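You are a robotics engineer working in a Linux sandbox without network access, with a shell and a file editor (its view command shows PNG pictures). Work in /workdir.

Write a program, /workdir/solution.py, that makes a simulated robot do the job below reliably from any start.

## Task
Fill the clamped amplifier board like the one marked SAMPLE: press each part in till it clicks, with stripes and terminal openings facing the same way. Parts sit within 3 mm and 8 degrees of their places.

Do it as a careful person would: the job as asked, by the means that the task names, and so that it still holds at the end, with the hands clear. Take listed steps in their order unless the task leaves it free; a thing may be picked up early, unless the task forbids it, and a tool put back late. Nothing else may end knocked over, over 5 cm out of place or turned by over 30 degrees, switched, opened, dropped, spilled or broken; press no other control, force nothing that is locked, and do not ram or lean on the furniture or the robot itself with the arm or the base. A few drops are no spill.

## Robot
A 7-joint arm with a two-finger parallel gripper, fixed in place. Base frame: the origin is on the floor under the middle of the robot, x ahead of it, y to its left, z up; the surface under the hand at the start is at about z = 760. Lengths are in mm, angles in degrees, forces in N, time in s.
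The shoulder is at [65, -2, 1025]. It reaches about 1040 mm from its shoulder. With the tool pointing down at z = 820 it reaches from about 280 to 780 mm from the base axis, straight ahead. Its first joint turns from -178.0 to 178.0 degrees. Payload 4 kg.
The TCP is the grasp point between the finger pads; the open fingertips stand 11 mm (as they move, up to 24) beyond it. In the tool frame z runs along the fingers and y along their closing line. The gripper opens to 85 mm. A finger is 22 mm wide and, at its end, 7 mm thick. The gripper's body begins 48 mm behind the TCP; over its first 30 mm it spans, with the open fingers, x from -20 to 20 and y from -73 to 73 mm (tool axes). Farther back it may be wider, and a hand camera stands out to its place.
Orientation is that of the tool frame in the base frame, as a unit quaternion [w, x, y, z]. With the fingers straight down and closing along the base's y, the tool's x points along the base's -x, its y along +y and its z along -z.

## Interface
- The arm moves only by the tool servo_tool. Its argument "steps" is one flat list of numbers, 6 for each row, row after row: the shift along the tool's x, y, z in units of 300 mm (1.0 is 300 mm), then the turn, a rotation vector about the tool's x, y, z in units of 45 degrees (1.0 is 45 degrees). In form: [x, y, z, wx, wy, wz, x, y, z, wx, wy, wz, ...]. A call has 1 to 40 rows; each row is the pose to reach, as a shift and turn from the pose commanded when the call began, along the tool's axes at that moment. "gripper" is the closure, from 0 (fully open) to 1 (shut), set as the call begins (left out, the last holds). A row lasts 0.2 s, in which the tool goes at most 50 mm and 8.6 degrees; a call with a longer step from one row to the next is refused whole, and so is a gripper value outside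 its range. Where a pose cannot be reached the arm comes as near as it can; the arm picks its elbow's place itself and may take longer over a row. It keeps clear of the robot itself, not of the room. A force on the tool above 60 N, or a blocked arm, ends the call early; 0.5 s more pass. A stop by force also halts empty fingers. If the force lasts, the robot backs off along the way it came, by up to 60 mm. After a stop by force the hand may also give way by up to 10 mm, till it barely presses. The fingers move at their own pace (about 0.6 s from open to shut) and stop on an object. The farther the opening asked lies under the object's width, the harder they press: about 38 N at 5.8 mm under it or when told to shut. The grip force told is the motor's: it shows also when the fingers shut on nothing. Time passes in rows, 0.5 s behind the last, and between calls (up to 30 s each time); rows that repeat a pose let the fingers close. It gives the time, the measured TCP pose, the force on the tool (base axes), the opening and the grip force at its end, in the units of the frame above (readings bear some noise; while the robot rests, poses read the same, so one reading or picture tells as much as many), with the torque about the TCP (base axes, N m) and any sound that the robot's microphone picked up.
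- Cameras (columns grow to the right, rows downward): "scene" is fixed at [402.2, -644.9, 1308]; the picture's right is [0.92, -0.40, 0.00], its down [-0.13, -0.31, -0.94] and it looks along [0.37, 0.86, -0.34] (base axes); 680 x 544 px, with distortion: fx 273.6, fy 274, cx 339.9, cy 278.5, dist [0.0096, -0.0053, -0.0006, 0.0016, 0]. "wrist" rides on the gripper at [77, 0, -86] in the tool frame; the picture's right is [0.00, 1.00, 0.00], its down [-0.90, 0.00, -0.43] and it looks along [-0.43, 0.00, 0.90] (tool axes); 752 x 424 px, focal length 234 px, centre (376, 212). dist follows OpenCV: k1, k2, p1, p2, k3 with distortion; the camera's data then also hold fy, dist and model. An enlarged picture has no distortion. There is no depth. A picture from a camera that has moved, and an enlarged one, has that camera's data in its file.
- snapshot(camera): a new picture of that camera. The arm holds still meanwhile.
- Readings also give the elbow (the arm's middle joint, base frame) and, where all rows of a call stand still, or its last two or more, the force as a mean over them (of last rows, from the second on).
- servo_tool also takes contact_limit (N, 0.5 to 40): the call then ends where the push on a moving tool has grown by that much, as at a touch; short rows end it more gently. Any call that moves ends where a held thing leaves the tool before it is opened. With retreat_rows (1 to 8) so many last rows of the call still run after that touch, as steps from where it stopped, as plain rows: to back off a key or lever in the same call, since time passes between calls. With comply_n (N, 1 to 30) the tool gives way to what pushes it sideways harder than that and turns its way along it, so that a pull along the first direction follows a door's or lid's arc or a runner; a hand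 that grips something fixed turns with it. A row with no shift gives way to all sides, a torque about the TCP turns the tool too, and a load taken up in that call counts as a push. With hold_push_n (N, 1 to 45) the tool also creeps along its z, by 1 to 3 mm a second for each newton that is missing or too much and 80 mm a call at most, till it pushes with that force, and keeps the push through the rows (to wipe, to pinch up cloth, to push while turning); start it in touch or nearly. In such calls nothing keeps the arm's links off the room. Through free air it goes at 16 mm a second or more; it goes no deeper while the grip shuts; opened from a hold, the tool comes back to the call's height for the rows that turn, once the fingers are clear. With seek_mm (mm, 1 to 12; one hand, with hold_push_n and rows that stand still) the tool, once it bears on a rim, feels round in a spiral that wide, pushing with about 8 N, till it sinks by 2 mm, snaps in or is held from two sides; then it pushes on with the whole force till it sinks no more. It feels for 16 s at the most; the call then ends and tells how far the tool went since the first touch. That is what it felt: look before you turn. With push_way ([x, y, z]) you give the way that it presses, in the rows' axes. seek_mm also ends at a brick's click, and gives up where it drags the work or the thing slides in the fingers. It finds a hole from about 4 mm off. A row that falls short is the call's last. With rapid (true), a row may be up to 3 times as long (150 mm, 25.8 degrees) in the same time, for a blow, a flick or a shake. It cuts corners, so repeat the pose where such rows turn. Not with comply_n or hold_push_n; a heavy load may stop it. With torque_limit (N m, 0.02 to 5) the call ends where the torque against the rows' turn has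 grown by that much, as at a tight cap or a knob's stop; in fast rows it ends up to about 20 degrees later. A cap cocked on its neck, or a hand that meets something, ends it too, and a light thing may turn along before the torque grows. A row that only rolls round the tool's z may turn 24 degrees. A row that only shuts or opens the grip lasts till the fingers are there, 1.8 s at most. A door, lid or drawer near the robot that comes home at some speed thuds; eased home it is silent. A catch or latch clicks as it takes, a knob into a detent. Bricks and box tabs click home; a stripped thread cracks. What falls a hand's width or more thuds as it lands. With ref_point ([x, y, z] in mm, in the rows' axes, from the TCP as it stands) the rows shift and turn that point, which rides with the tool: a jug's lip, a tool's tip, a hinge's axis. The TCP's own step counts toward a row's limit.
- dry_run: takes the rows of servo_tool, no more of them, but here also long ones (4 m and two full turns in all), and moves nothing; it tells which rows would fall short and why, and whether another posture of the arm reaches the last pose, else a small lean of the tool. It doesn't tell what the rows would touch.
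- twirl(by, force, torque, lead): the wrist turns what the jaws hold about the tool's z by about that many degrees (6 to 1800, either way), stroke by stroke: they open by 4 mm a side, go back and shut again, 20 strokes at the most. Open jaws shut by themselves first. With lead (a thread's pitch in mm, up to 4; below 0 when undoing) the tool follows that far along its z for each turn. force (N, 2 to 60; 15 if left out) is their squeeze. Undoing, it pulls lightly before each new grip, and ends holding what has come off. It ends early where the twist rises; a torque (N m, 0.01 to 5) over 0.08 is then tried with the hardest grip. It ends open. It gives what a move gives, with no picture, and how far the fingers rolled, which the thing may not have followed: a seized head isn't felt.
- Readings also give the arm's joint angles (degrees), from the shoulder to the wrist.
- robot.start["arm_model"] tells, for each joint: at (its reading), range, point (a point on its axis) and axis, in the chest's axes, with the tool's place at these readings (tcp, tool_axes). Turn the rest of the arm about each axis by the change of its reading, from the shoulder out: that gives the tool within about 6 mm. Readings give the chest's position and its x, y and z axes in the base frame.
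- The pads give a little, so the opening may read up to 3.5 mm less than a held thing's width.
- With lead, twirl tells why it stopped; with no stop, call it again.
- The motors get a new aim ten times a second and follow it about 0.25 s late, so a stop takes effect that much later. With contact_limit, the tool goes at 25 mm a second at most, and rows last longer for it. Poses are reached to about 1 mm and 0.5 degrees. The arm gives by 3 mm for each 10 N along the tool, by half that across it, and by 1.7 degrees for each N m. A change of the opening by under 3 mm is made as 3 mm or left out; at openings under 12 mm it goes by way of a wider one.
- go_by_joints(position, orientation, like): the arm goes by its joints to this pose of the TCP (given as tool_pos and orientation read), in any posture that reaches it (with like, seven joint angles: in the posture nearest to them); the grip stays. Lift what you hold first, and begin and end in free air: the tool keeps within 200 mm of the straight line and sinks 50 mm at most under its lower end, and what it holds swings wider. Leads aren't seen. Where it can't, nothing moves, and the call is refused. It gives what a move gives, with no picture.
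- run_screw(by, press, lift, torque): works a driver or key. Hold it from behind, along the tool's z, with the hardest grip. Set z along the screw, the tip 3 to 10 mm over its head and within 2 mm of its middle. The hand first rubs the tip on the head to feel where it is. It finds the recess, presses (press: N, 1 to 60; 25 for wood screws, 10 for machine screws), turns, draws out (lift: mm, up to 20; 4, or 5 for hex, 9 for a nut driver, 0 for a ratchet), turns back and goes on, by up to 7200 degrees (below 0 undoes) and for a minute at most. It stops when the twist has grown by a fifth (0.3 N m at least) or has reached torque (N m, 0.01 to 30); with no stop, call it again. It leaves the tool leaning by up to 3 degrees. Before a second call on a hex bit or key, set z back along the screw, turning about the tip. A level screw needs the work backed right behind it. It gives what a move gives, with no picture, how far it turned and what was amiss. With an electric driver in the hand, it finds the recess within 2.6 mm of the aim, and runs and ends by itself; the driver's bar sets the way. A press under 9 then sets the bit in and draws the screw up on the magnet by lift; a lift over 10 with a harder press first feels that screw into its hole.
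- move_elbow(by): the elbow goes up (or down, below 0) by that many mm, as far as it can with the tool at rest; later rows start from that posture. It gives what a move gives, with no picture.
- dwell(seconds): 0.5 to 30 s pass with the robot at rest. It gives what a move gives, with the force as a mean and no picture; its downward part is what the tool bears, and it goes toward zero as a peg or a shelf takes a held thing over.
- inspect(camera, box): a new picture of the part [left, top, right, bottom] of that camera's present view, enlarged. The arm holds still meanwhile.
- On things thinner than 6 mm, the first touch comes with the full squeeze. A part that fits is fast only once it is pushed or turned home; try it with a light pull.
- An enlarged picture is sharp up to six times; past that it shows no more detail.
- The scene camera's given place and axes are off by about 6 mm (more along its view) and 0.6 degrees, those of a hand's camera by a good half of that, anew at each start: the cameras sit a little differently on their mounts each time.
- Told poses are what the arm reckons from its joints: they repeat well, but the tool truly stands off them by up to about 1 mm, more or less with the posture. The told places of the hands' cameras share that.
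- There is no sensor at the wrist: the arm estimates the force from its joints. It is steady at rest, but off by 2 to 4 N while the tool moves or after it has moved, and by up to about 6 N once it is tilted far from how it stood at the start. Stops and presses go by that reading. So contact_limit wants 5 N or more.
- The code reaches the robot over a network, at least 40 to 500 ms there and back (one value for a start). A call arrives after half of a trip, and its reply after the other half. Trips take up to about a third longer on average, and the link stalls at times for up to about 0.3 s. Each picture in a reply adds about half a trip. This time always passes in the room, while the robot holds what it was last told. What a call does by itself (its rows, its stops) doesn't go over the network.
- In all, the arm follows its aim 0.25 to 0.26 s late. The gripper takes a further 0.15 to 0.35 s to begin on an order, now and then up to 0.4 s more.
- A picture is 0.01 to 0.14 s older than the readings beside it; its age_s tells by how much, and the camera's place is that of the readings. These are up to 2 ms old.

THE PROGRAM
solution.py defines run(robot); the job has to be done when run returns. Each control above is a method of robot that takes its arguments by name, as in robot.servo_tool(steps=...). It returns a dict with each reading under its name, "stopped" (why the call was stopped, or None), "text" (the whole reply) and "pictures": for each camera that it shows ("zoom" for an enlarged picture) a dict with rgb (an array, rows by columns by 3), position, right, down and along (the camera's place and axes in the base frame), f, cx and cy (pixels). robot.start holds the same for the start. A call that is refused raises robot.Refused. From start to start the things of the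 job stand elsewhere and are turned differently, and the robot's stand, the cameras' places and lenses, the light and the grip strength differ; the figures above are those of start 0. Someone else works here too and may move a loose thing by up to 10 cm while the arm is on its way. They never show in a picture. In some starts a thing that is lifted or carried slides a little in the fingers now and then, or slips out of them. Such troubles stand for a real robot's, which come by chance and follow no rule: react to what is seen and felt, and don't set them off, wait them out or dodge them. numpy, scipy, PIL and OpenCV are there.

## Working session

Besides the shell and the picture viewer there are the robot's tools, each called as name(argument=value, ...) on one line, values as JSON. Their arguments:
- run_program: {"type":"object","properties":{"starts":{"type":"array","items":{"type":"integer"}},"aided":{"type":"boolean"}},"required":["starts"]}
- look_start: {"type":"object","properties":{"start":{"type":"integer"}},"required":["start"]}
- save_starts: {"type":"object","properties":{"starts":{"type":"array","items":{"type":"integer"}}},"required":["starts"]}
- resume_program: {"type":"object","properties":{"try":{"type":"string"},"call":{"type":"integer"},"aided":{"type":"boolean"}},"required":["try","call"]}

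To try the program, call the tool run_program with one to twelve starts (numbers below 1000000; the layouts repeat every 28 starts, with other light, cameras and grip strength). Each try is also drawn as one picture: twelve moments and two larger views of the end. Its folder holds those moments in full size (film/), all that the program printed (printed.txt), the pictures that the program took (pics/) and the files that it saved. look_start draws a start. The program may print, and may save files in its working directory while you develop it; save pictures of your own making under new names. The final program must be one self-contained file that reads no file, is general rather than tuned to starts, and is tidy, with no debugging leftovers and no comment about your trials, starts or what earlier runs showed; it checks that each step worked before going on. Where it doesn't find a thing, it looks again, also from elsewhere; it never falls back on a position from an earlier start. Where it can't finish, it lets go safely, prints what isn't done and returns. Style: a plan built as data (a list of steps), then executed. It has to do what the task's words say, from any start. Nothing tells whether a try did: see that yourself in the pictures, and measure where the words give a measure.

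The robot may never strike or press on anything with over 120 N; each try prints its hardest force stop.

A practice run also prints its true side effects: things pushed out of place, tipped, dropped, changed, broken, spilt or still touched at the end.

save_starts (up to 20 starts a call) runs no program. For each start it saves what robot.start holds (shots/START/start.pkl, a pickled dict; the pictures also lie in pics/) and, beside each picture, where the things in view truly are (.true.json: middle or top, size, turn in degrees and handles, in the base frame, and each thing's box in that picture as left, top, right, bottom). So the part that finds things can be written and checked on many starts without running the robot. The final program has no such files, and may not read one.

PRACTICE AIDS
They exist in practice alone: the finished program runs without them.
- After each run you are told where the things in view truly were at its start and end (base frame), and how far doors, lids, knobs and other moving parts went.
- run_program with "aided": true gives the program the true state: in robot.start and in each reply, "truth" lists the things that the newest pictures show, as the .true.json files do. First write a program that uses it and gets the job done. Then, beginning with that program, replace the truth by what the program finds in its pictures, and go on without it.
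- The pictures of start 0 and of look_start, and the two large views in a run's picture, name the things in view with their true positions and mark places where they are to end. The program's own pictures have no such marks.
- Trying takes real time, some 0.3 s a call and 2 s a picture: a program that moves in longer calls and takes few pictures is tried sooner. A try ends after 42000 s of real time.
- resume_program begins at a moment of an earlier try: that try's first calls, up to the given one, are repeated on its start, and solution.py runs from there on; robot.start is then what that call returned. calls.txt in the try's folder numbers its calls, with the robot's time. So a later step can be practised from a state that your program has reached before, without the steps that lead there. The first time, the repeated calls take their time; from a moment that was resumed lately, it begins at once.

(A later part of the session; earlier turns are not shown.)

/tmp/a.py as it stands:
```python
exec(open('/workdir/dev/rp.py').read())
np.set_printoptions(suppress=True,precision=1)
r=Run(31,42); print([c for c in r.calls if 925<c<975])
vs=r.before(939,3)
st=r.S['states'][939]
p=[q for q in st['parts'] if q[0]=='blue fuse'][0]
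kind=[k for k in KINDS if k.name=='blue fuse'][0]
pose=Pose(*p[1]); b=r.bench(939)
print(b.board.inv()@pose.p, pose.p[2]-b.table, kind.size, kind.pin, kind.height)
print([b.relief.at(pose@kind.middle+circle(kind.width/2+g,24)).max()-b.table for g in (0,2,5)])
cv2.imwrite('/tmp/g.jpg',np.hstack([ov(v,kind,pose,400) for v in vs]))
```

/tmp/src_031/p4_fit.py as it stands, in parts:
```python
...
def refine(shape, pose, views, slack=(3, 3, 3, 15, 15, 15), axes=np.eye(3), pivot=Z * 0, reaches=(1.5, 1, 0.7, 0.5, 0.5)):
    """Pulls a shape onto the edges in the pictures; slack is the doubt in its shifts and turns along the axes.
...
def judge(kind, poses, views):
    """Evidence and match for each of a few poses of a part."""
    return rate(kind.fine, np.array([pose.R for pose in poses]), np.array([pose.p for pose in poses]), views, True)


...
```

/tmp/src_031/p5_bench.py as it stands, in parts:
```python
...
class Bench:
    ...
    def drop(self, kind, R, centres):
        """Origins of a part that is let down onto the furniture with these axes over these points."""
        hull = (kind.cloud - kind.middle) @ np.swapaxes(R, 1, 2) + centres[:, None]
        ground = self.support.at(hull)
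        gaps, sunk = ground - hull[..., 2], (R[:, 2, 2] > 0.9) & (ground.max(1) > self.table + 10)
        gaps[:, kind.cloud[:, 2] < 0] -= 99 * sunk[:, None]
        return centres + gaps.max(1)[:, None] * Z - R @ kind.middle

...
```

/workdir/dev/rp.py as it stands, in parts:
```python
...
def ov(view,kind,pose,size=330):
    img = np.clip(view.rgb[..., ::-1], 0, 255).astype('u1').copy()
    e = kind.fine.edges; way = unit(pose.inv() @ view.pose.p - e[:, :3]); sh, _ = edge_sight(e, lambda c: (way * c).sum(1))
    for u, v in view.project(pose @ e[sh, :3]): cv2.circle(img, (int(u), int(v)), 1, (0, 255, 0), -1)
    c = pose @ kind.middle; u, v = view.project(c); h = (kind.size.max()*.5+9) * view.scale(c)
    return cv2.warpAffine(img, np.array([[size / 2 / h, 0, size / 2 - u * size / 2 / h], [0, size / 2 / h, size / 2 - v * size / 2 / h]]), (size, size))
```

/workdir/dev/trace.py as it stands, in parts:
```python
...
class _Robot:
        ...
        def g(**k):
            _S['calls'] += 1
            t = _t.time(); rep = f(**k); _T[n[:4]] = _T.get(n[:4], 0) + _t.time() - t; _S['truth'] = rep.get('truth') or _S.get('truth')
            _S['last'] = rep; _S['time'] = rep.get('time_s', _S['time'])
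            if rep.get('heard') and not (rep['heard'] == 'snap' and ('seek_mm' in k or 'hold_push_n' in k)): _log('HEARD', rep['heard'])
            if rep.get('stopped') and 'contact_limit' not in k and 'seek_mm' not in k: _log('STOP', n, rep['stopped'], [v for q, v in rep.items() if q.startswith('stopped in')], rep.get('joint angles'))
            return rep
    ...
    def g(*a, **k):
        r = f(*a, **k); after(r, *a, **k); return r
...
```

View /tmp/g.jpg

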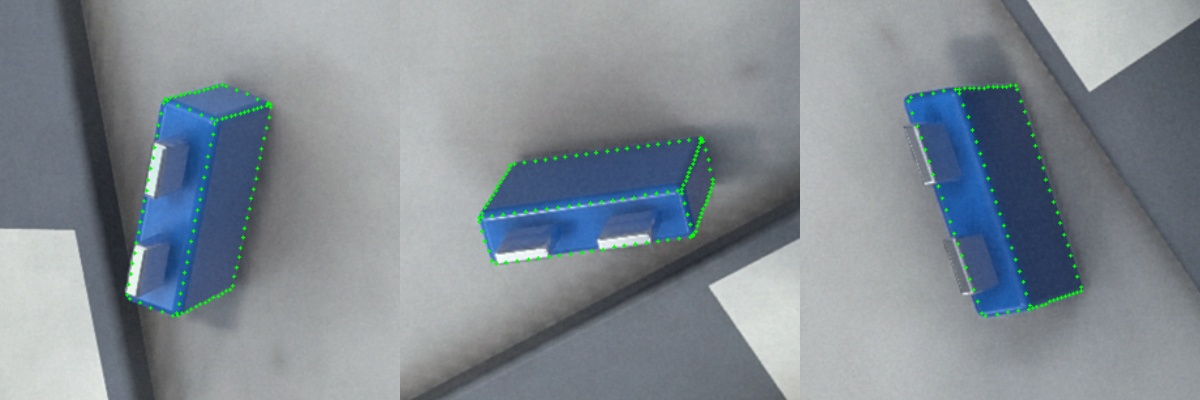

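```bash
cd /workdir; cat src/p3_shapes.py
```

```text
# ---------------------------------------------------------------- shapes of the parts

PIN = 5.2
PIN_WIDTH = 1.4
SHARP, OUTLINE, GRAIN = 0, 1, 2


class Box:
    """A solid block between two corners, given in a frame."""

    def __init__(self, frame, low, high, paint=""):
        low, high = np.array(low, float), np.array(high, float)
        self.pose, self.half, self.paint = frame @ Pose((low + high) / 2), np.abs(high - low) / 2, paint

    def corners(self):
        return self.pose @ (self.half * (np.indices((2, 2, 2)).reshape(3, -1).T * 2 - 1))

    def distance(self, points):
        """Distance of the points from the block, negative inside it."""
        gap = np.abs(self.pose.inv() @ points) - self.half
        return np.linalg.norm(np.maximum(gap, 0), axis=-1) + np.minimum(gap.max(-1), 0)

    def hit(self, origin, rays):
        """After how many of their own lengths the rays enter the block."""
        start, slope = self.pose.inv() @ origin, 1 / (rays @ self.pose.R + 1e-9)
        middle, span = -start * slope, self.half * np.abs(slope)
        enter, leave = (middle - span).max(-1), (middle + span).min(-1)
        return np.where((enter < leave) & (enter > 0), enter, np.inf)

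    def top(self):
        return self.pose.p[2] + self.half[2]


def rectangle(width, depth, z=0.0):
    return np.array([[-1, -1, 0], [1, -1, 0], [1, 1, 0], [-1, 1, 0]]) * [width / 2, depth / 2, 0] + z * Z


def circle(radius, sides, z=0.0):
    return radius * about(Z, np.arange(sides) * 360 / sides) @ X + z * Z


def spread(length, pitch):
    """Evenly spread fractions of a length, about a pitch apart."""
    count = max(1, int(round(length / pitch)))
    return (np.arange(count) + 0.5) / count


class Shape:
    """Sample points on a thing's painted faces and on its edges.

    skin rows: point, normal, area, paint.
    edge rows: point, tangent, both faces' normals, type, weight, and a gate with its limit: the sample is hidden
    by the thing itself unless the cosine between gate and line of sight exceeds the limit. An edge of the type
    OUTLINE shows only against the background; GRAIN stands for a texture and tells a direction, not a place.
    """

    def __init__(self, pitch):
        self.pitch, self.skin, self.edges = pitch, [], []

    def dot(self, point, normal, area, paint):
        name = paint(point, normal) if callable(paint) else paint
        self.skin.append([*point, *normal, area, PAINTS.index(name)])

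    def line(self, a, b, normal, other, kind=SHARP, weight=1.0, gate=Z, limit=-2.0):
        a, b = np.array(a, float), np.array(b, float)
        length = np.linalg.norm(b - a)
        steps = spread(length, self.pitch)
        for t in steps:
            self.edges.append([*(a + t * (b - a)), *((b - a) / length), *normal, *other, kind,
                               weight * length / len(steps), *gate, limit])

    def mark(self, corners, normal, weight=1.0):
        """The border of a mark on a flat face."""
        for a, b in zip(corners, np.roll(corners, -1, 0)):
            self.line(a, b, normal, normal, weight=weight)

    def block_edges(self, low, high, bevel=0.2):
        middle, half = np.add(low, high) / 2, np.subtract(high, low) / 2
        for axis in range(3):
            along, one, two = np.roll(np.eye(3), -axis, 0)
            for a, b in ((one, two), (one, -two), (-one, two), (-one, -two)):
                centre = middle + (a + b) * (half - bevel)
                self.line(centre - along * half, centre + along * half, a, b)

    def block_faces(self, low, high, paint):
        middle, size = np.add(low, high) / 2, np.subtract(high, low)
        for axis in range(3):
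            normal, one, two = np.roll(np.eye(3), -axis, 0)
            across, along = spread(size @ one, self.pitch) - 0.5, spread(size @ two, self.pitch) - 0.5
            area = (size @ one) * (size @ two) / len(across) / len(along)
            for side, s, t in product((-1, 1), across, along):
                self.dot(middle + size * (side * normal / 2 + s * one + t * two), side * normal, area, paint)

    def ring(self, radius, z, first, second, weight=1.0):
        """A circular edge between two faces whose normals are given as (outward, upward)."""
        sides = max(8, int(2 * np.pi * radius / self.pitch))
        for out in circle(1, sides):
            self.edges.append([*(out * radius + z * Z), -out[1], out[0], 0, *(first[0] * out + first[1] * Z),
                               *(second[0] * out + second[1] * Z), SHARP, weight * 2 * np.pi * radius / sides, *Z, -2])

    def lathe(self, profile, paint):
        """A round body from its (radius, height) profile, given from the bottom up."""
        profile = np.array(profile, float)
        normals = unit(np.diff(profile, axis=0)[:, ::-1] * [1, -1])
        for (radius, z), first, second in zip(profile[1:-1], normals, normals[1:]):
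            self.ring(radius, z, first, second)
        for a, b, normal in zip(profile, profile[1:], normals):
            length = np.linalg.norm(b - a)
            steps = spread(length, self.pitch)
            for radius, z in a + steps[:, None] * (b - a):
                sides = max(3, int(round(2 * np.pi * radius / self.pitch)))
                for out in circle(1, sides):
                    area = 2 * np.pi * radius / sides * length / len(steps)
                    self.dot(out * radius + z * Z, normal[0] * out + normal[1] * Z, area, paint)
            if normal[0] > 0.9:
                outs = circle(1, 48 if self.pitch < 2 else 16)
                for before, out, after in zip(np.roll(outs, 1, 0), outs, np.roll(outs, -1, 0)):
                    self.line(out * a[0] + a[1] * Z, out * b[0] + b[1] * Z, unit(before + out), unit(out + after),
                              OUTLINE)

    def pin(self, x, width, shade):
        """A pin under a body that reaches about `shade` mm beyond it."""
        corners, length, weight = rectangle(width, PIN_WIDTH), PIN, 3.0 if self.pitch < 2 else 1.5
        for top, corner in product(np.arange(4) * length / 4, corners):
            at = corner + [x, 0, -top]
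            self.line(at, at - length / 4 * Z, X * np.sign(corner), Y * np.sign(corner), OUTLINE, weight, -Z,
                      -np.sin(np.arctan((top + 0.3) / shade)))
        for depth in (0.55 * length, 0.85 * length) if self.pitch < 2 else ():
            self.dot([x, 0, -depth], -Z, 40, "pin")
        tip = corners + [x, 0, -length]
        for a, b in zip(tip, np.roll(tip, -1, 0)):
            self.line(a, b, unit(np.cross(b - a, Z)), -Z, OUTLINE, weight, -Z, -np.sin(np.arctan(length / shade)))

    def finish(self):
        self.skin = np.array(self.skin, np.float32).reshape(-1, 8)
        self.edges = np.array(self.edges, np.float32)
        return self


class Kind:
    """A kind of part. Its frame: origin under the body's middle, z up, x along its row of pins."""

    def __init__(self, name, style, size, paint, spacing=0.0, pin_width=PIN_WIDTH):
        self.name, self.style, self.paint, self.spacing, self.pin_width = name, style, paint, spacing, pin_width
        self.size = np.array(size, float)
        self.width, self.depth, self.height = size
        self.low, self.high = self.size * [-0.5, -0.5, 0], self.size * [0.5, 0.5, 1]
        self.round = style in ("can", "choke", "knob")
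        self.keyed = style in ("can", "terminal")
        self.pin = PIN if spacing else 0.0
        self.middle = Z * self.height / 2
        self.rough, self.fine = self.build(max(2.5, self.width / 7)), self.build(1.0)
        base = circle(self.width / 2, 16) if self.round else rectangle(self.width, self.depth)
        self.body = np.vstack([base, base + self.height * Z])
        self.tips = np.array([[x, 0, -self.pin] for x in (-spacing / 2, spacing / 2)])
        self.hull = np.vstack([self.body, self.tips])
        self.cloud = np.vstack([self.hull, self.tips * [1, 1, 0.5]] + [base + t * self.height * Z for t in (0.25, 0.5, 0.75)])
        self.points = np.vstack([self.fine.skin[:, :3]] + [self.tips * [1, 1, t] for t in (0.2, 0.4, 0.75, 1)])
        rolls = np.arange(0, 360, 10 if self.round and spacing else 180)
        turns = np.concatenate([about(Z, rolls), about(X, 180) @ about(Z, rolls)])
        if abs(self.depth - self.height) < 4 and not self.round:
            turns = np.concatenate([turns, about(X, 90) @ turns])
        slips = np.arange(-6, 6.1, 1) if style == "fins" else [0]
        self.twins = [Pose(self.middle + slip * X, turn) @ Pose(-self.middle) for turn in turns for slip in slips]

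    def build(self, pitch):
        shape = Shape(pitch)
        getattr(self, "build_" + self.style)(shape)
        for x in (-self.spacing / 2, self.spacing / 2) if self.spacing else ():
            shape.pin(x, self.pin_width, (self.width + self.depth) / 4)
        return shape.finish()

    def chamfered(self, chamfer):
        radius, top = self.width / 2, self.height
        return [(0, 0), (radius - chamfer, 0), (radius, chamfer), (radius, top - chamfer), (radius - chamfer, top),
                (0, top)]

    def build_block(self, shape):
        shape.block_edges(self.low, self.high)
        shape.block_faces(self.low, self.high, self.paint)

    def build_terminal(self, shape):
        """A block with two brass screws on top and two openings toward -y."""
        def paint(point, normal):
            near = abs(abs(point[0]) - 5) < 2.4
            if near and normal[2] > 0.5 and abs(point[1]) < 2.4:
                return "yellow"
            return "dark" if near and normal[1] < -0.5 and 2 < point[2] < 8 else "grey"
        shape.block_edges(self.low, self.high)
        shape.block_faces(self.low, self.high, paint)
        for x in (-5, 5):
            shape.mark(circle(2.4, 8, self.height) + x * X, Z)
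            shape.mark(rectangle(5, 6)[:, [0, 2, 1]] + [x, -self.depth / 2, 5], -Y)

    def build_can(self, shape):
        """A sleeved cylinder with a bare top and a white stripe toward +x."""
        radius, stripe = self.width / 2, 28.0
        lid = 0.82 * radius - 1

        def paint(point, normal):
            if normal[2] > 0.9 and np.hypot(*point[:2]) < lid:
                return "metal"
            return "white" if normal[2] > -0.9 and abs(heading(point)) < stripe else self.paint
        shape.lathe(self.chamfered(0.2 + radius / 14), paint)
        shape.ring(lid, self.height, (0, 1), (0, 1))
        for out in about(Z, np.array([-stripe, stripe])) @ X:
            shape.line(out * radius + Z, out * radius + Z * (self.height - 1), out, out, weight=1.5)
            shape.line(out * lid + Z * self.height, out * (radius - 0.4) + Z * self.height, Z, Z, weight=4.0)

    def build_choke(self, shape):
        """Copper windings between two dark flanges."""
        radius, top, flange = self.width / 2, self.height, 3.0
        shape.lathe([(0, 0), (radius, 0), (radius, flange), (radius, top - flange), (radius, top), (0, top)],
                    lambda point, normal: "orange" if flange < point[2] < top - flange else "dark")

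    def build_knob(self, shape):
        """A ribbed cylinder with a bore underneath."""
        def paint(point, normal):
            if normal[2] < -0.9 and np.hypot(*point[:2]) < 3:
                return "dark"
            return "grey" if abs(normal[2]) > 0.9 else "shiny"
        shape.lathe(self.chamfered(1.0), paint)
        shape.ring(3.4, 0, (0, -1), (0, -1), weight=2.0)
        for out in circle(1, 20):
            foot = out * self.width / 2
            shape.line(foot + 2 * Z, foot + (self.height - 2) * Z, out, out, GRAIN, 0.7, out, 0.6)

    def build_fins(self, shape):
        """A base plate with eight fins across it."""
        plate, fin = 4.0, 1.6
        pitch = (self.width - fin) / 7

        def paint(point, normal):
            aside = abs(wrap(point[0] - pitch / 2, pitch))
            if point[2] < plate or abs(normal[0]) > 0.5 or (shape.pitch < 2 and aside < 0.7):
                return "metal"
            return "dark" if shape.pitch < 2 and aside > 1.7 else "any"
        shape.block_faces(self.low, self.high, paint)
        shape.block_edges(self.low, [*self.high[:2], plate], bevel=0)
        shape.edges = [edge for edge in shape.edges if edge[2] < plate - 0.2]
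        for x, side in product(np.linspace(-1, 1, 8) * (self.width - fin) / 2, (-1, 1)):
            at = np.array([x + side * fin / 2, self.depth / 2, self.height])
            outer = abs(at[0]) > self.width / 2 - 0.1
            weight = 1.0 if outer else 0.3
            shape.line(at * [1, -1, 1], at, Z, side * X if outer else Z, weight=weight)
            for way in (-1, 1):
                top = at * [1, way, 1]
                shape.line([*top[:2], plate], top, way * Y, side * X if outer else way * Y, weight=weight)

    def squared(self, R, normal):
        """The nearest axes with which the part lies flat against a plane with that normal."""
        own = normal @ R
        if self.round and abs(own[2]) < 0.7:
            flat = unit(own * [1, 1, 0])
        else:
            flat = np.sign(own) * (np.abs(own) == np.abs(own).max())
        return rot(shortest_turn(R @ flat, normal)) @ R

    def rests(self):
        """The ways it can lie or stand, before turning about the vertical."""
        rolls = {"can": range(0, 360, 45), "choke": (0, 45, 90, 135), "knob": (0,), "terminal": (0, 90, 180)}
        lying = [about(X, 90) @ about(Z, roll) for roll in rolls.get(self.style, (0, 90))]
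        return np.array(lying + [np.eye(3), about(X, 180)])


RED_FUSE = Kind("red fuse", "block", (19, 5, 12.6), "red", 9.2, 5.2)
BLUE_FUSE = Kind("blue fuse", "block", (19, 5, 12.6), "blue", 9.2, 5.2)
FILM = Kind("film capacitor", "block", (18, 10, 15.7), "yellow", 11)
RELAY = Kind("relay", "block", (20, 16, 16.7), "orange", 12)
TERMINAL = Kind("terminal block", "terminal", (20, 12, 15.7), "grey", 10)
GREEN_CAN = Kind("green capacitor", "can", (13, 13, 21), "green", 5.2)
PURPLE_CAN = Kind("purple capacitor", "can", (13, 13, 21), "purple", 5.2)
BIG_CAN = Kind("large capacitor", "can", (25, 25, 36.3), "dark", 10)
CHOKE = Kind("choke", "choke", (18, 18, 18.9), "orange", 8)
HEAT_SINK = Kind("heat sink", "fins", (40, 22, 29.8), "metal", 24)
KNOB = Kind("knob", "knob", (16, 16, 15), "grey")
KINDS = [RED_FUSE, BLUE_FUSE, FILM, RELAY, GREEN_CAN, PURPLE_CAN, CHOKE, BIG_CAN, HEAT_SINK, TERMINAL, KNOB]


class Place:
    """A place on the board's drawing, and the kinds of parts that fit its holes."""

    def __init__(self, name, x, y, *kinds):
        self.name, self.at, self.kinds = name, Pose([x, y, KNOB_SEAT if KNOB in kinds else 0]), kinds


KNOB_SEAT = 13.0
FUSES, SLIM_CANS = (RED_FUSE, BLUE_FUSE), (GREEN_CAN, PURPLE_CAN)
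PLACES = [Place("C1", -82, 45, BIG_CAN), Place("C2", -42, 45, BIG_CAN), Place("HS1", 7, 45, HEAT_SINK),
          Place("L1", 54, 45, CHOKE), Place("L2", 86, 45, CHOKE),
          Place("F1", -88, 3, *FUSES), Place("F2", -60, 3, *FUSES),
          Place("C3", -33, 3, *SLIM_CANS), Place("C5", -9, 3, *SLIM_CANS), Place("C6", 15, 3, *SLIM_CANS),
          Place("C4", 39, 3, *SLIM_CANS), Place("C7", 64, 3, FILM), Place("C8", 90, 3, FILM),
          Place("J1", -86, -40, TERMINAL), Place("K1", -50, -40, RELAY), Place("K2", -14, -40, RELAY),
          Place("J2", 22, -40, TERMINAL), Place("VOL", 56, -40, KNOB), Place("BASS", 88, -40, KNOB)]
HOLES = np.array([place.at.p + tip * [1, 1, 0] for place in PLACES if KNOB not in place.kinds
                  for tip in place.kinds[0].tips])
```

```bash
cd /workdir; cat src/p4_fit.py
```

```text
# ---------------------------------------------------------------- fitting shapes to pictures


def edge_sight(edges, facing):
    """Which edge samples show, and which lie on the outline; facing gives cosines with the way to the camera."""
    first, second = facing(edges[:, 6:9]), facing(edges[:, 9:12])
    outline = first * second < 0
    shown = np.where(edges[:, 12] == OUTLINE, outline, np.maximum(first, second) > 0.12 * ~outline)
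    return shown & (facing(edges[:, 14:17]) > edges[:, 17]), outline


def edge_offsets(view, edges, pose, reach):
    """Finds the picture's edges near a shape's own: points, picture normals, offsets in mm and weights."""
    way = unit(pose.inv() @ view.pose.p - edges[:, :3])
    shown, outline = edge_sight(edges, lambda columns: (way * columns).sum(1))
    points = pose @ edges[:, :3]
    uv = view.project(points)
    along = view.project(points + edges[:, 3:6] @ pose.R.T) - uv
    scale = view.scale(pose.p)
    shown &= edges[:, 12] != GRAIN
    shown &= view.inside(uv, reach * scale + 3) & ~view.hidden(points) & (np.hypot(*along.T) > 0.25 * scale)
    points, uv, along = points[shown], uv[shown], unit(along[shown])
    normal = along[:, ::-1] * [1, -1]
    step = max(0.5, reach * scale / 10)
    offsets = np.arange(-12, 13) * step
    spots = uv[:, None] + offsets[:, None] * normal[:, None]
    profile = sum(sample(view.tone, spots + side * along[:, None]) for side in (-0.3 * scale, 0, 0.3 * scale)) / 3
    gap = max(1, int(round(1.0 / step)))
    slope = np.zeros(profile.shape[:2])
    slope[:, gap:-gap] = np.linalg.norm(profile[:, 2 * gap:] - profile[:, :-2 * gap], axis=-1)
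    peak = (slope > np.roll(slope, 1, 1)) & (slope >= np.roll(slope, -1, 1))
    peak[:, :gap + 1] = peak[:, -gap - 1:] = False
    worth = peak * slope / (slope + 0.15) * np.exp(-(offsets / scale / reach) ** 2)
    best = worth.argmax(1).clip(1, len(offsets) - 2)
    before, here, after = (slope[np.arange(len(best)), best + k] for k in (-1, 0, 1))
    found = offsets[best] + step * (0.5 * (before - after) / np.minimum(before - 2 * here + after, -1e-6)).clip(-1, 1)
    weight = edges[shown, 13] * np.where(outline[shown], 1.0, 0.6)
    return points, normal, found / scale, weight, (worth.max(1) > 0) * here ** 2 / (here ** 2 + 0.07 ** 2)


def refine(shape, pose, views, slack=(3, 3, 3, 15, 15, 15), axes=np.eye(3), pivot=Z * 0, reaches=(1.5, 1, 0.7, 0.5, 0.5)):
    """Pulls a shape onto the edges in the pictures; slack is the doubt in its shifts and turns along the axes.

    Returns the pose and the share of its edges that were found.
    """
    start, stiffness, share = pose, np.kron(np.eye(2), axes.T) / np.array(slack, float)[:, None], 0.0
    for reach in reaches:
        centre = pose @ pivot
        rows = [stiffness]
        sides = [stiffness @ np.r_[start @ pivot - centre, rotvec(start.R @ pose.R.T)]]
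        found = total = 1e-6
        for view in views:
            points, normal, offset, weight, strength = edge_offsets(view, shape.edges, pose, reach)
            base = view.project(points)
            slopes = np.stack([((view.project(points + 0.1 * axis) - base) * normal).sum(1) for axis in np.eye(3)], 1)
            slopes /= 0.1 * view.scale(pose.p)
            trust = strength / (1 + (offset / (0.4 * reach)) ** 2)
            root = np.sqrt(weight * trust / 4) / (0.4 * reach)
            rows.append(root[:, None] * np.hstack([slopes, np.radians(np.cross(points - centre, slopes))]))
            sides.append(root * offset)
            found += (weight * strength * np.exp(-(offset / 0.6) ** 2)).sum()
            total += weight.sum()
        step = np.linalg.lstsq(np.vstack(rows), np.concatenate(sides), rcond=None)[0]
        pose, share = Pose(centre, pose.R).nudged(step) @ Pose(-pivot), found / total * (total > 1)
    return pose, share


def align(views, part):
    """Shifts each camera by the little that makes its picture agree with the others about the part."""
    shape, grid = part.kind.fine, 0.5 * (np.indices((9, 9)).reshape(2, -1).T - 4) @ np.eye(2, 3)
    for view in views:
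        sight = rot(shortest_turn(Z, view.pose.p - part.centre))
        shifts = grid @ sight.T
        evidence = rate(shape, np.tile(part.pose.R, (len(grid), 1, 1)), part.pose.p + shifts, [view], True)[0]
        start = part.pose.shifted(shifts[(evidence - 0.015 * np.abs(evidence) * (grid ** 2).sum(1)).argmax()])
        pose = refine(shape, start, [view], (0.5, 0.5, 0.01, 0.01, 0.01, 0.01), sight, reaches=(0.7, 0.5))[0]
        view.pose = view.pose.shifted(part.pose.p - pose.p)


def rate(shape, R, p, views, narrow=False):
    """How well a shape explains the pictures in each of many poses.

    Returns the evidence, for comparing these poses, and the match, which is near 1 for a true find.
    """
    skin, edges = shape.skin, shape.edges
    R, paint = R.astype(np.float32), skin[:, 7].astype(int)
    sums = np.zeros((6, len(R)))
    for view in views:
        axes = view.pose.R.T.astype(np.float32) @ R
        origin = ((p - view.pose.p) @ view.pose.R).astype(np.float32)
        way = -unit(((origin + axes @ skin[:, :3].mean(0))[:, None] @ axes)[:, 0])

        def pixels(pose, point):
            x, y, z = ((axes[:, k] @ point.T + origin[:, k, None])[pose] for k in range(3))
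            x, y = x / z, y / z
            u, v = (x * view.f + view.centre[0]).astype(int), (y * view.f + view.centre[1]).astype(int)
            within = (u >= 0) & (u < view.size[0]) & (v >= 0) & (v < view.size[1])
            index = (v * view.size[0] + u) * within
            return x, y, index, within & (view.depth.ravel()[index] > z - 2.5)

        facing = way @ skin[:, 3:6].T
        which = np.nonzero(facing > 0.15)
        _, _, index, shown = pixels(which, skin[:, :3])
        weight = facing[which] * skin[which[1], 6]
        value = 0.01 * view.paints.reshape(-1, len(PAINTS))[index, paint[which[1]]]
        sums[:3] += [np.bincount(which[0], weight * term, len(R)) for term in (shown * value, shown, 1)]

        which = np.nonzero(edge_sight(edges, lambda columns: way @ columns.T)[0])
        x, y, index, shown = pixels(which, edges[:, :3])
        along_x, along_y, along_z = ((axes[:, k] @ edges[:, 3:6].T)[which] for k in range(3))
        du, dv = along_x - x * along_z, along_y - y * along_z
        length = np.hypot(du, dv) + 1e-6
        cos, sin = view.edges[int(narrow)].reshape(-1, 2)[index].T
        value = np.maximum(((dv * dv - du * du) * cos - 2 * du * dv * sin) / length ** 2, -0.2)
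        weight = edges[which[1], 13] * np.minimum(length, 1)
        sums[3:] += [np.bincount(which[0], weight * term, len(R)) for term in (shown * value, shown, 1)]
    painted, seen_area, area, lined, seen_length, length = sums + 1e-6
    evidence = (painted * 0.15 + lined - 0.25 * seen_length) / len(views)
    return evidence, 0.4 * painted / (0.75 * seen_area + 0.25 * area) + 0.8 * lined / (0.75 * seen_length + 0.25 * length)


def judge(kind, poses, views):
    """Evidence and match for each of a few poses of a part."""
    return rate(kind.fine, np.array([pose.R for pose in poses]), np.array([pose.p for pose in poses]), views, True)


def silhouette(kind, pose, view):
    inside = np.zeros(view.size[::-1], np.uint8)
    cv2.fillConvexPoly(inside, cv2.convexHull(view.project(pose @ kind.body).clip(-9999, 9999).astype(np.int32)), 1)
    return inside > 0


def oversize(kind, pose, views):
    """From 0 to 1: how sure it is that the coloured patch at this pose is too large for such parts."""
    if kind.paint not in HUES:
        return 0.0
    ratios = []
    for view in views:
        inside = silhouette(kind, pose, view)
        labels = cv2.connectedComponents((view.paints[..., PAINTS.index(kind.paint)] > 50).astype(np.uint8))[1]
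        ratios.append((np.isin(labels, labels[inside]) & (labels > 0)).sum() / (inside.sum() + 1))
    return ramp(np.median(ratios) / (1 if kind in FUSES else 2), 1.2, 1.7)


def enclosed(kind, pose, views):
    """From 0 to 1: how sure it is that this is a piece of some larger thing, as no bare table shows round it."""
    shares = []
    for view in views:
        gap = cv2.distanceTransform((~silhouette(kind, pose, view)).astype(np.uint8), cv2.DIST_L2, 3) / view.scale(pose.p)
        band = (gap > 2) & (gap < 8) & ~view.backdrop("hand")
        shares.append((band & (view.bare | ~view.backdrop("table"))).sum() / (band.sum() + 1))
    return ramp(np.median(shares), 0.42, 0.15)


def sleeved(kind, pose, views):
    """From 0 to 1: how sure it is that a standing knob is really a capacitor, whose bright top has a dark rim."""
    if kind is not KNOB or pose.R[2, 2] < 0.9:
        return 0.0
    tones = [sample(view.tone, view.project(pose @ circle(6, 32, kind.height))).mean(-1) for view in views]
    return ramp(np.median([np.ptp(np.percentile(tone, (15, 85))) for tone in tones]), 0.5, 0.9)


def fit_in_hand(kind, hold, view):
    """How a part sits between the fingers, given how it was taken: it may have slid up or down, or swivelled.

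    One picture does not tell how far off the part is, so that is left as it was. A can's stripe tells if it has spun.
    """
    side, centre = view.tool.R[:, 1], view.tool @ hold @ kind.middle
    sight = unit(view.pose.p - centre)
    axes = np.column_stack([unit(np.cross(side, sight)), side, unit(sight - side * (sight @ side))])

    def spun(pose):
        spins = range(-39, 40, 3) if kind.style == "can" and sight @ pose.R[:, 0] > 0 else (0,)
        options = [pose @ Pose(R=about(Z, spin)) for spin in spins]
        return options[judge(kind, options, [view])[0].argmax()]
    taken = spun(view.tool @ hold)
    slide, turn = np.reshape(np.meshgrid(np.arange(-9, 9.1, 0.75), range(-30, 31, 3)), (2, -1))
    R = about(side, turn) @ taken.R
    p = centre + np.outer(slide, Z) - R @ kind.middle
    best = (rate(kind.fine, R, p, [view], True)[0] - 0.7 * np.abs(turn)).argmax()
    kept, slid = (spun(refine(kind.fine, pose, [view], (0.5, 0.1, 0.01, 0.01, swivel, 0.01), axes, kind.middle)[0])
                  for pose, swivel in ((taken, 0.2), (Pose(p[best], R[best]), 1.0)))
    evidence, match = np.diff(judge(kind, [kept, slid], [view]))[:, 0]
    return view.tool.inv() @ (slid if evidence > 20 and match > 0.11 else kept)
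```

```bash
cd /workdir; cat >> /tmp/a.py <<'E'
for tw in kind.twins:
    q=pose@tw; print(q.R[2,2].round(1), judge(kind,[q],vs), b.drop(kind,q.R[None],(q@kind.middle)[None])[0][2]-q.p[2])
q=pose@kind.twins[2]; q=refine(kind.fine,q,vs,pivot=kind.middle)[0]; print(judge(kind,[q],vs), b.drop(kind,q.R[None],(q@kind.middle)[None])[0][2]-q.p[2])
cv2.imwrite('/tmp/g.jpg',np.hstack([ov(v,kind,q,400) for v in vs]))
E
python /tmp/a.py
```

```text
[933, 935, 937, 939, 942, 947, 962, 964, 966, 968, 970, 972, 974]
[  58.3 -106.3  -22.2] -0.565377907013044 [19.   5.  12.6] 5.2 12.6
[np.float64(2.0513469848992827e-05), np.float64(5.000020513469849), np.float64(5.000020513469849)]
1.0 (array([71.3]), array([1.])) 5.774883706413107
1.0 (array([71.3]), array([1.])) 5.774883706413107
-1.0 (array([67.9]), array([0.6])) 0.6580625312116126
-1.0 (array([67.9]), array([0.6])) 0.6580625312116126
(array([75.4]), array([0.6])) 1.0269253948305277
```

View /tmp/g.jpg

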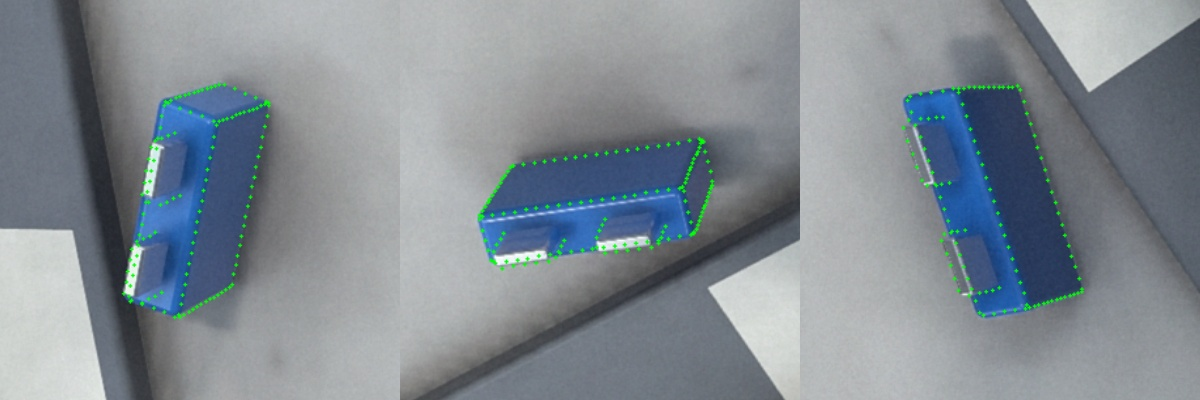

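```bash
cd /workdir; cat src/p6*; cat dev/ed.py; cat dev/build.sh; grep -n '"pin"\|PAINTS' src/p2* | head
```

```text
# ---------------------------------------------------------------- looking

TRAVEL = 105.0


class Hand:
    """The arm with its camera, moving over the bench; `load` outlines what it holds, in the tool frame."""

    def __init__(self, robot):
        self.robot, self.arm = robot, Arm(robot)
        self.correction, self.balance = Pose(), 1.0
        self.bench = self.obstacles = self.load = None
        self.table = TABLE_GUESS

    def picture(self, target, half):
        """A picture from where the camera is, enlarged to `half` mm round the target."""
        local = (self.arm.pose @ MOUNT @ self.correction).inv() @ target
        size = np.array([WIDTH, HEIGHT])
        reach = np.round(size / 2 * np.clip(half * FOCAL / max(local[2], 1) / (HEIGHT / 2), 1 / 6, 1))
        middle = np.round(np.clip(local[:2] / max(local[2], 1) * FOCAL + size / 2, reach, size - reach))
        box = np.r_[middle - reach, middle + reach].astype(int).tolist()
        view = View(self.robot.inspect(camera="wrist", box=box)["pictures"]["zoom"], self.correction, self.balance)
        view.tool = self.arm.adjust(view.told)
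        furniture = self.bench.blocks + self.bench.pots if self.bench else []
        return view.furnish(furniture + hand_boxes(view.tool, self.arm.opening), target)

    def least_height(self, tool):
        """How low the tool may pass there. A load is carried low, so that it cannot fall far."""
        if self.load is None:
            points, gap, floor = np.vstack(undersides(tool.R, 85)) + tool.p, 15, self.table + 60
        else:
            points = np.vstack([np.vstack(undersides(tool.R, self.arm.opening)) + tool.p, tool @ self.load])
            gap, floor = 7, self.table + 22
        tops = floor if self.obstacles is None else np.maximum(self.obstacles.at(points), floor)
        return tool.p[2] + (tops + gap - points[:, 2]).max()

    def route(self, goal):
        """Rows that go up, over all that is on the way, and down to the goal."""
        step = 38.0 if self.load is None else 22.0
        rows = [self.arm.aim] + self.arm.way(goal, step)
        least = ndimage.maximum_filter1d([self.least_height(row) for row in rows], 3)
        heights, order = np.maximum(least, [row.p[2] for row in rows]), np.arange(len(rows))
        heights = (heights - 0.8 * step * np.abs(order - order[:, None])).max(1)
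        rows = [self.arm.kinematics.within_reach(row.at_height(height)) for row, height in zip(rows, heights)]
        return blend(self.arm.aim, rows[0], step=step) + rows + blend(rows[-1], goal, step=step)

    def travel(self, goal, **options):
        self.arm.move(goal, self.route, **options)

    def viewpoint(self, target, eye):
        """A tool pose that shows the target from about there, with little turning."""
        outward = unit(eye * [1, 1, 0])
        present = swing_twist(self.arm.aim.R)[1]
        for retreat in range(0, 200, 20):
            spot = eye + retreat * (0.5 * Z - outward)
            options = []
            for turn, lean, nod in product(range(-180, 180, 30), (0, 15, 30), (0, 15, -15)):
                R = about(np.cross(outward, Z), lean) @ tool_axes(present + turn, nod)
                tool = Pose(spot - R @ MOUNT.p, R)
                x, y, z = (tool @ MOUNT).inv() @ target
                if z > 0 and abs(x) < 1.05 * z and -0.68 * z < y < 0.02 * z:
                    options.append((abs(turn) + 2 * lean + 2 * abs(nod), tool))
            for _, tool in sorted(options, key=lambda option: option[0])[:25]:
                if tool.p[2] > max(self.table + 80, self.least_height(tool) - 3) and self.arm.kinematics.margin(tool) > 8:
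                    return tool
        raise Trouble("a place is out of the camera's reach")

    def look(self, target, eye, half):
        self.travel(self.viewpoint(target, eye), gripper=float(self.load is not None))
        return self.picture(target, half)

    def get_clear(self):
        """Rises from wherever the hand is, as far as the arm will go, and unwinds the arm if it is twisted."""
        arm = self.arm
        arm.rise(np.clip(self.table + TRAVEL - arm.aim.p[2], 15, 120))
        if (np.abs(arm.joints[[2, 4, 5, 6]]) > [55, 80, 112, 165]).any() or arm.joints[3] < 12:
            home = unit(arm.aim.p * [1, 1, 0]) * 500 + (self.table + 280) * Z
            arm.run(blend(arm.aim, Pose(home, tool_axes(swing_twist(arm.aim.R)[1]))))
            arm.unwind(home)

    def aim_camera(self, eye, turn, lean, roll=0.0):
        """Takes the camera to a point, turned by `turn` from the side away from the robot."""
        R = tool_axes(heading(eye) + 180 + turn, lean) @ about(X, roll)
        goal = Pose(eye - R @ MOUNT.p, R)
        if self.arm.kinematics.margin(goal) < 4:
            return False
        self.arm.move(goal, gripper=0.0)
        return True

    def overview(self):
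        """Rough poses of the foam and the board beside it, from high above."""
        for turn, reach in product((0, -30, 30, -70, 70, -110, 110), (540, 440)):
            azimuth = heading(self.robot.start["tool_pos"]) + turn
            if not self.aim_camera(about(Z, azimuth) @ [reach, 0, self.table + 440], 0, 35):
                continue
            picture = self.robot.snapshot(camera="wrist")["pictures"]["wrist"]
            self.balance = white_balance(picture["rgb"])
            view = View(picture, balance=self.balance)
            for foam, board in product(slabs(view, pink, self.table + FOAM_LEVEL, FOAM_SIZE),
                                       slabs(view, crimson, self.table + BOARD_LEVEL, BOARD_SIZE)):
                if np.linalg.norm(foam.p - board.p) < 400:
                    return facing_along(foam, foam.p - board.p), facing_along(board, foam.p - board.p)
        raise Trouble("the foam and the board are not to be seen")

    def learn_bench(self):
        """Measures the camera's mount and the furniture."""
        foam, board = self.overview()
        views = []
        for turn, lean, roll in ((90, 0, 0), (70, 25, -20), (0, 0, 0), (0, 40, 0), (-20, 20, 25), (-90, 0, 0),
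                                 (-90, 45, 0), (-110, -15, 0), (-160, 0, 0), (-45, -10, -15), (40, -15, 15), (0, -20, 0)):
            R = tool_axes(heading(board.p) + 180 + turn, lean) @ about(X, roll)
            if len(views) < 7 and self.aim_camera(board.p - 215 * R @ about(Y, -8) @ Z, turn, lean, roll):
                views.append(self.picture(board.p, 105))
        self.correction, board = calibrate(views, board)
        self.table = board.p[2] - BOARD_LEVEL
        self.bench = Bench(board, foam, -300)
        views = [self.look(foam @ [0, y, 0], foam @ [x, y, 240], 125) for x, y in ((-40, -90), (40, -20))]
        self.bench = Bench(board, self.fit_foam(views, (12, 6, 3, 1.5, 1)), table_edge(board, views))
        self.obstacles = Relief(board, self.table + 60)

    def find_sample(self):
        """The rough pose of the other red board."""
        board = self.bench.board
        for spot in [-280, -20, 0], [-240, 30, 0], [-400, -20, 0], [-100, 150, 0], [550, 0, 0]:
            view = self.look(board @ spot, board @ np.add(spot, [0, -40, 380]), 260)
            for model in slabs(view, crimson, board.p[2], BOARD_SIZE):
                if np.linalg.norm(model.p - board.p) > 140:
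                    return facing_along(model, board.R[:, 0])
        raise Trouble("the sample is not to be seen")

    def fit_foam(self, views, reaches):
        return refine(outline(*FOAM_SIZE), self.bench.foam, views, (20, 20, 0.01, 0.01, 0.01, 5), reaches=reaches)[0]

    def look_at_foam(self):
        """Measures anew where the foam lies, from farther off if it has been moved; returns a picture of it."""
        foam, board, edge = self.bench.foam, self.bench.board, self.bench.edge
        view = self.look(foam.p, foam @ [0, 0, 215], 110)
        if (pink(view.rgb) & view.backdrop("table")).sum() > 1500 * view.zoom ** 2:
            for pose in slabs(self.look(foam.p, foam @ [0, -60, 360], 300), pink, foam.p[2], FOAM_SIZE):
                self.bench = Bench(board, facing_along(pose, foam.R[:, 0]), edge)
                view = self.look(pose.p, pose @ [0, 0, 215], 110)
        self.bench = Bench(board, self.fit_foam([view], (12, 5, 2.5, 1.5, 1)), edge)
        return view

    def look_into_corners(self):
        """Closer pictures of the foam's four quarters."""
        foam = self.bench.foam
        return [self.look(foam @ corner, foam @ (corner + 200 * Z), 80) for corner in rectangle(130, 90)]

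    def look_over(self, board):
        """Pictures of a board with parts on it, from above and from the front."""
        sights = (([-55, 10, 10], [-50, 20, 220]), ([45, 5, 10], [45, 15, 220]),
                  ([20, -20, 10], [45, -135, 170]), ([-70, -20, 10], [-55, -135, 170]))
        return [self.look(board @ target, board @ eye, 80) for target, eye in sights]

    def look_round(self, point, again):
        """Pictures of what lies about a point, from four sides, or else from six and at a slant."""
        return [self.look(point, point + offset, 110) for offset in (circle(170, 6, 180) if again else circle(90, 4, 200))]

    def survey(self, wide):
        """Pictures of all the table round the foam; a wide survey takes in more, and from other places."""
        foam, views = self.bench.foam, []
        xs = (-340, -225, -110, 0, 115, 230) if wide else (-270, -160, -50, 65, 180)
        for row, y in enumerate((-150, -50, 50, 150) if wide else (-120, 0, 120)):
            for x in xs[::1 - 2 * (row % 2)]:
                views.append(self.look(foam @ [0.9 * x, 0.8 * y + 10, -10], foam @ [x, y, 225], 130))
        return views
import glob as _g
def _path(f): return '/workdir/'+f if '/' in f else _g.glob(f'/workdir/src/{f}_*.py')[0]
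def sub(f,a,b,n=1):
    f=_path(f); s=open(f).read(); assert s.count(a)>=1,(f,a); open(f,'w').write(s.replace(a,b) if n==0 else s.replace(a,b,n))
def cut(f,a,b,new):
    f=_path(f); s=open(f).read(); i=s.index(a); j=s.index(b,i) if b else len(s); open(f,'w').write(s[:i]+new+s[j:])
#!/bin/bash
cd /workdir; cat $(ls src/p*.py | LC_ALL=C sort) "$@" > solution.py; python -c "import ast;ast.parse(open('solution.py').read())"
6:PAINTS = ["red", "blue", "yellow", "orange", "green", "purple", "dark", "grey", "white", "metal", "pin", "any", "shiny"]
191:        match["white"] = match["pin"] = neutral * ramp(value, 70, 130)
195:        for name in PAINTS:
200:            news = {"any": 0.3 + 0.4 * news, "shiny": 0.3 + 0.4 * news, "pin": 0}.get(name, news)
206:        return blur(self.paints[..., PAINTS.index(paint)].clip(0) * np.float32(0.01), size * self.zoom)
```

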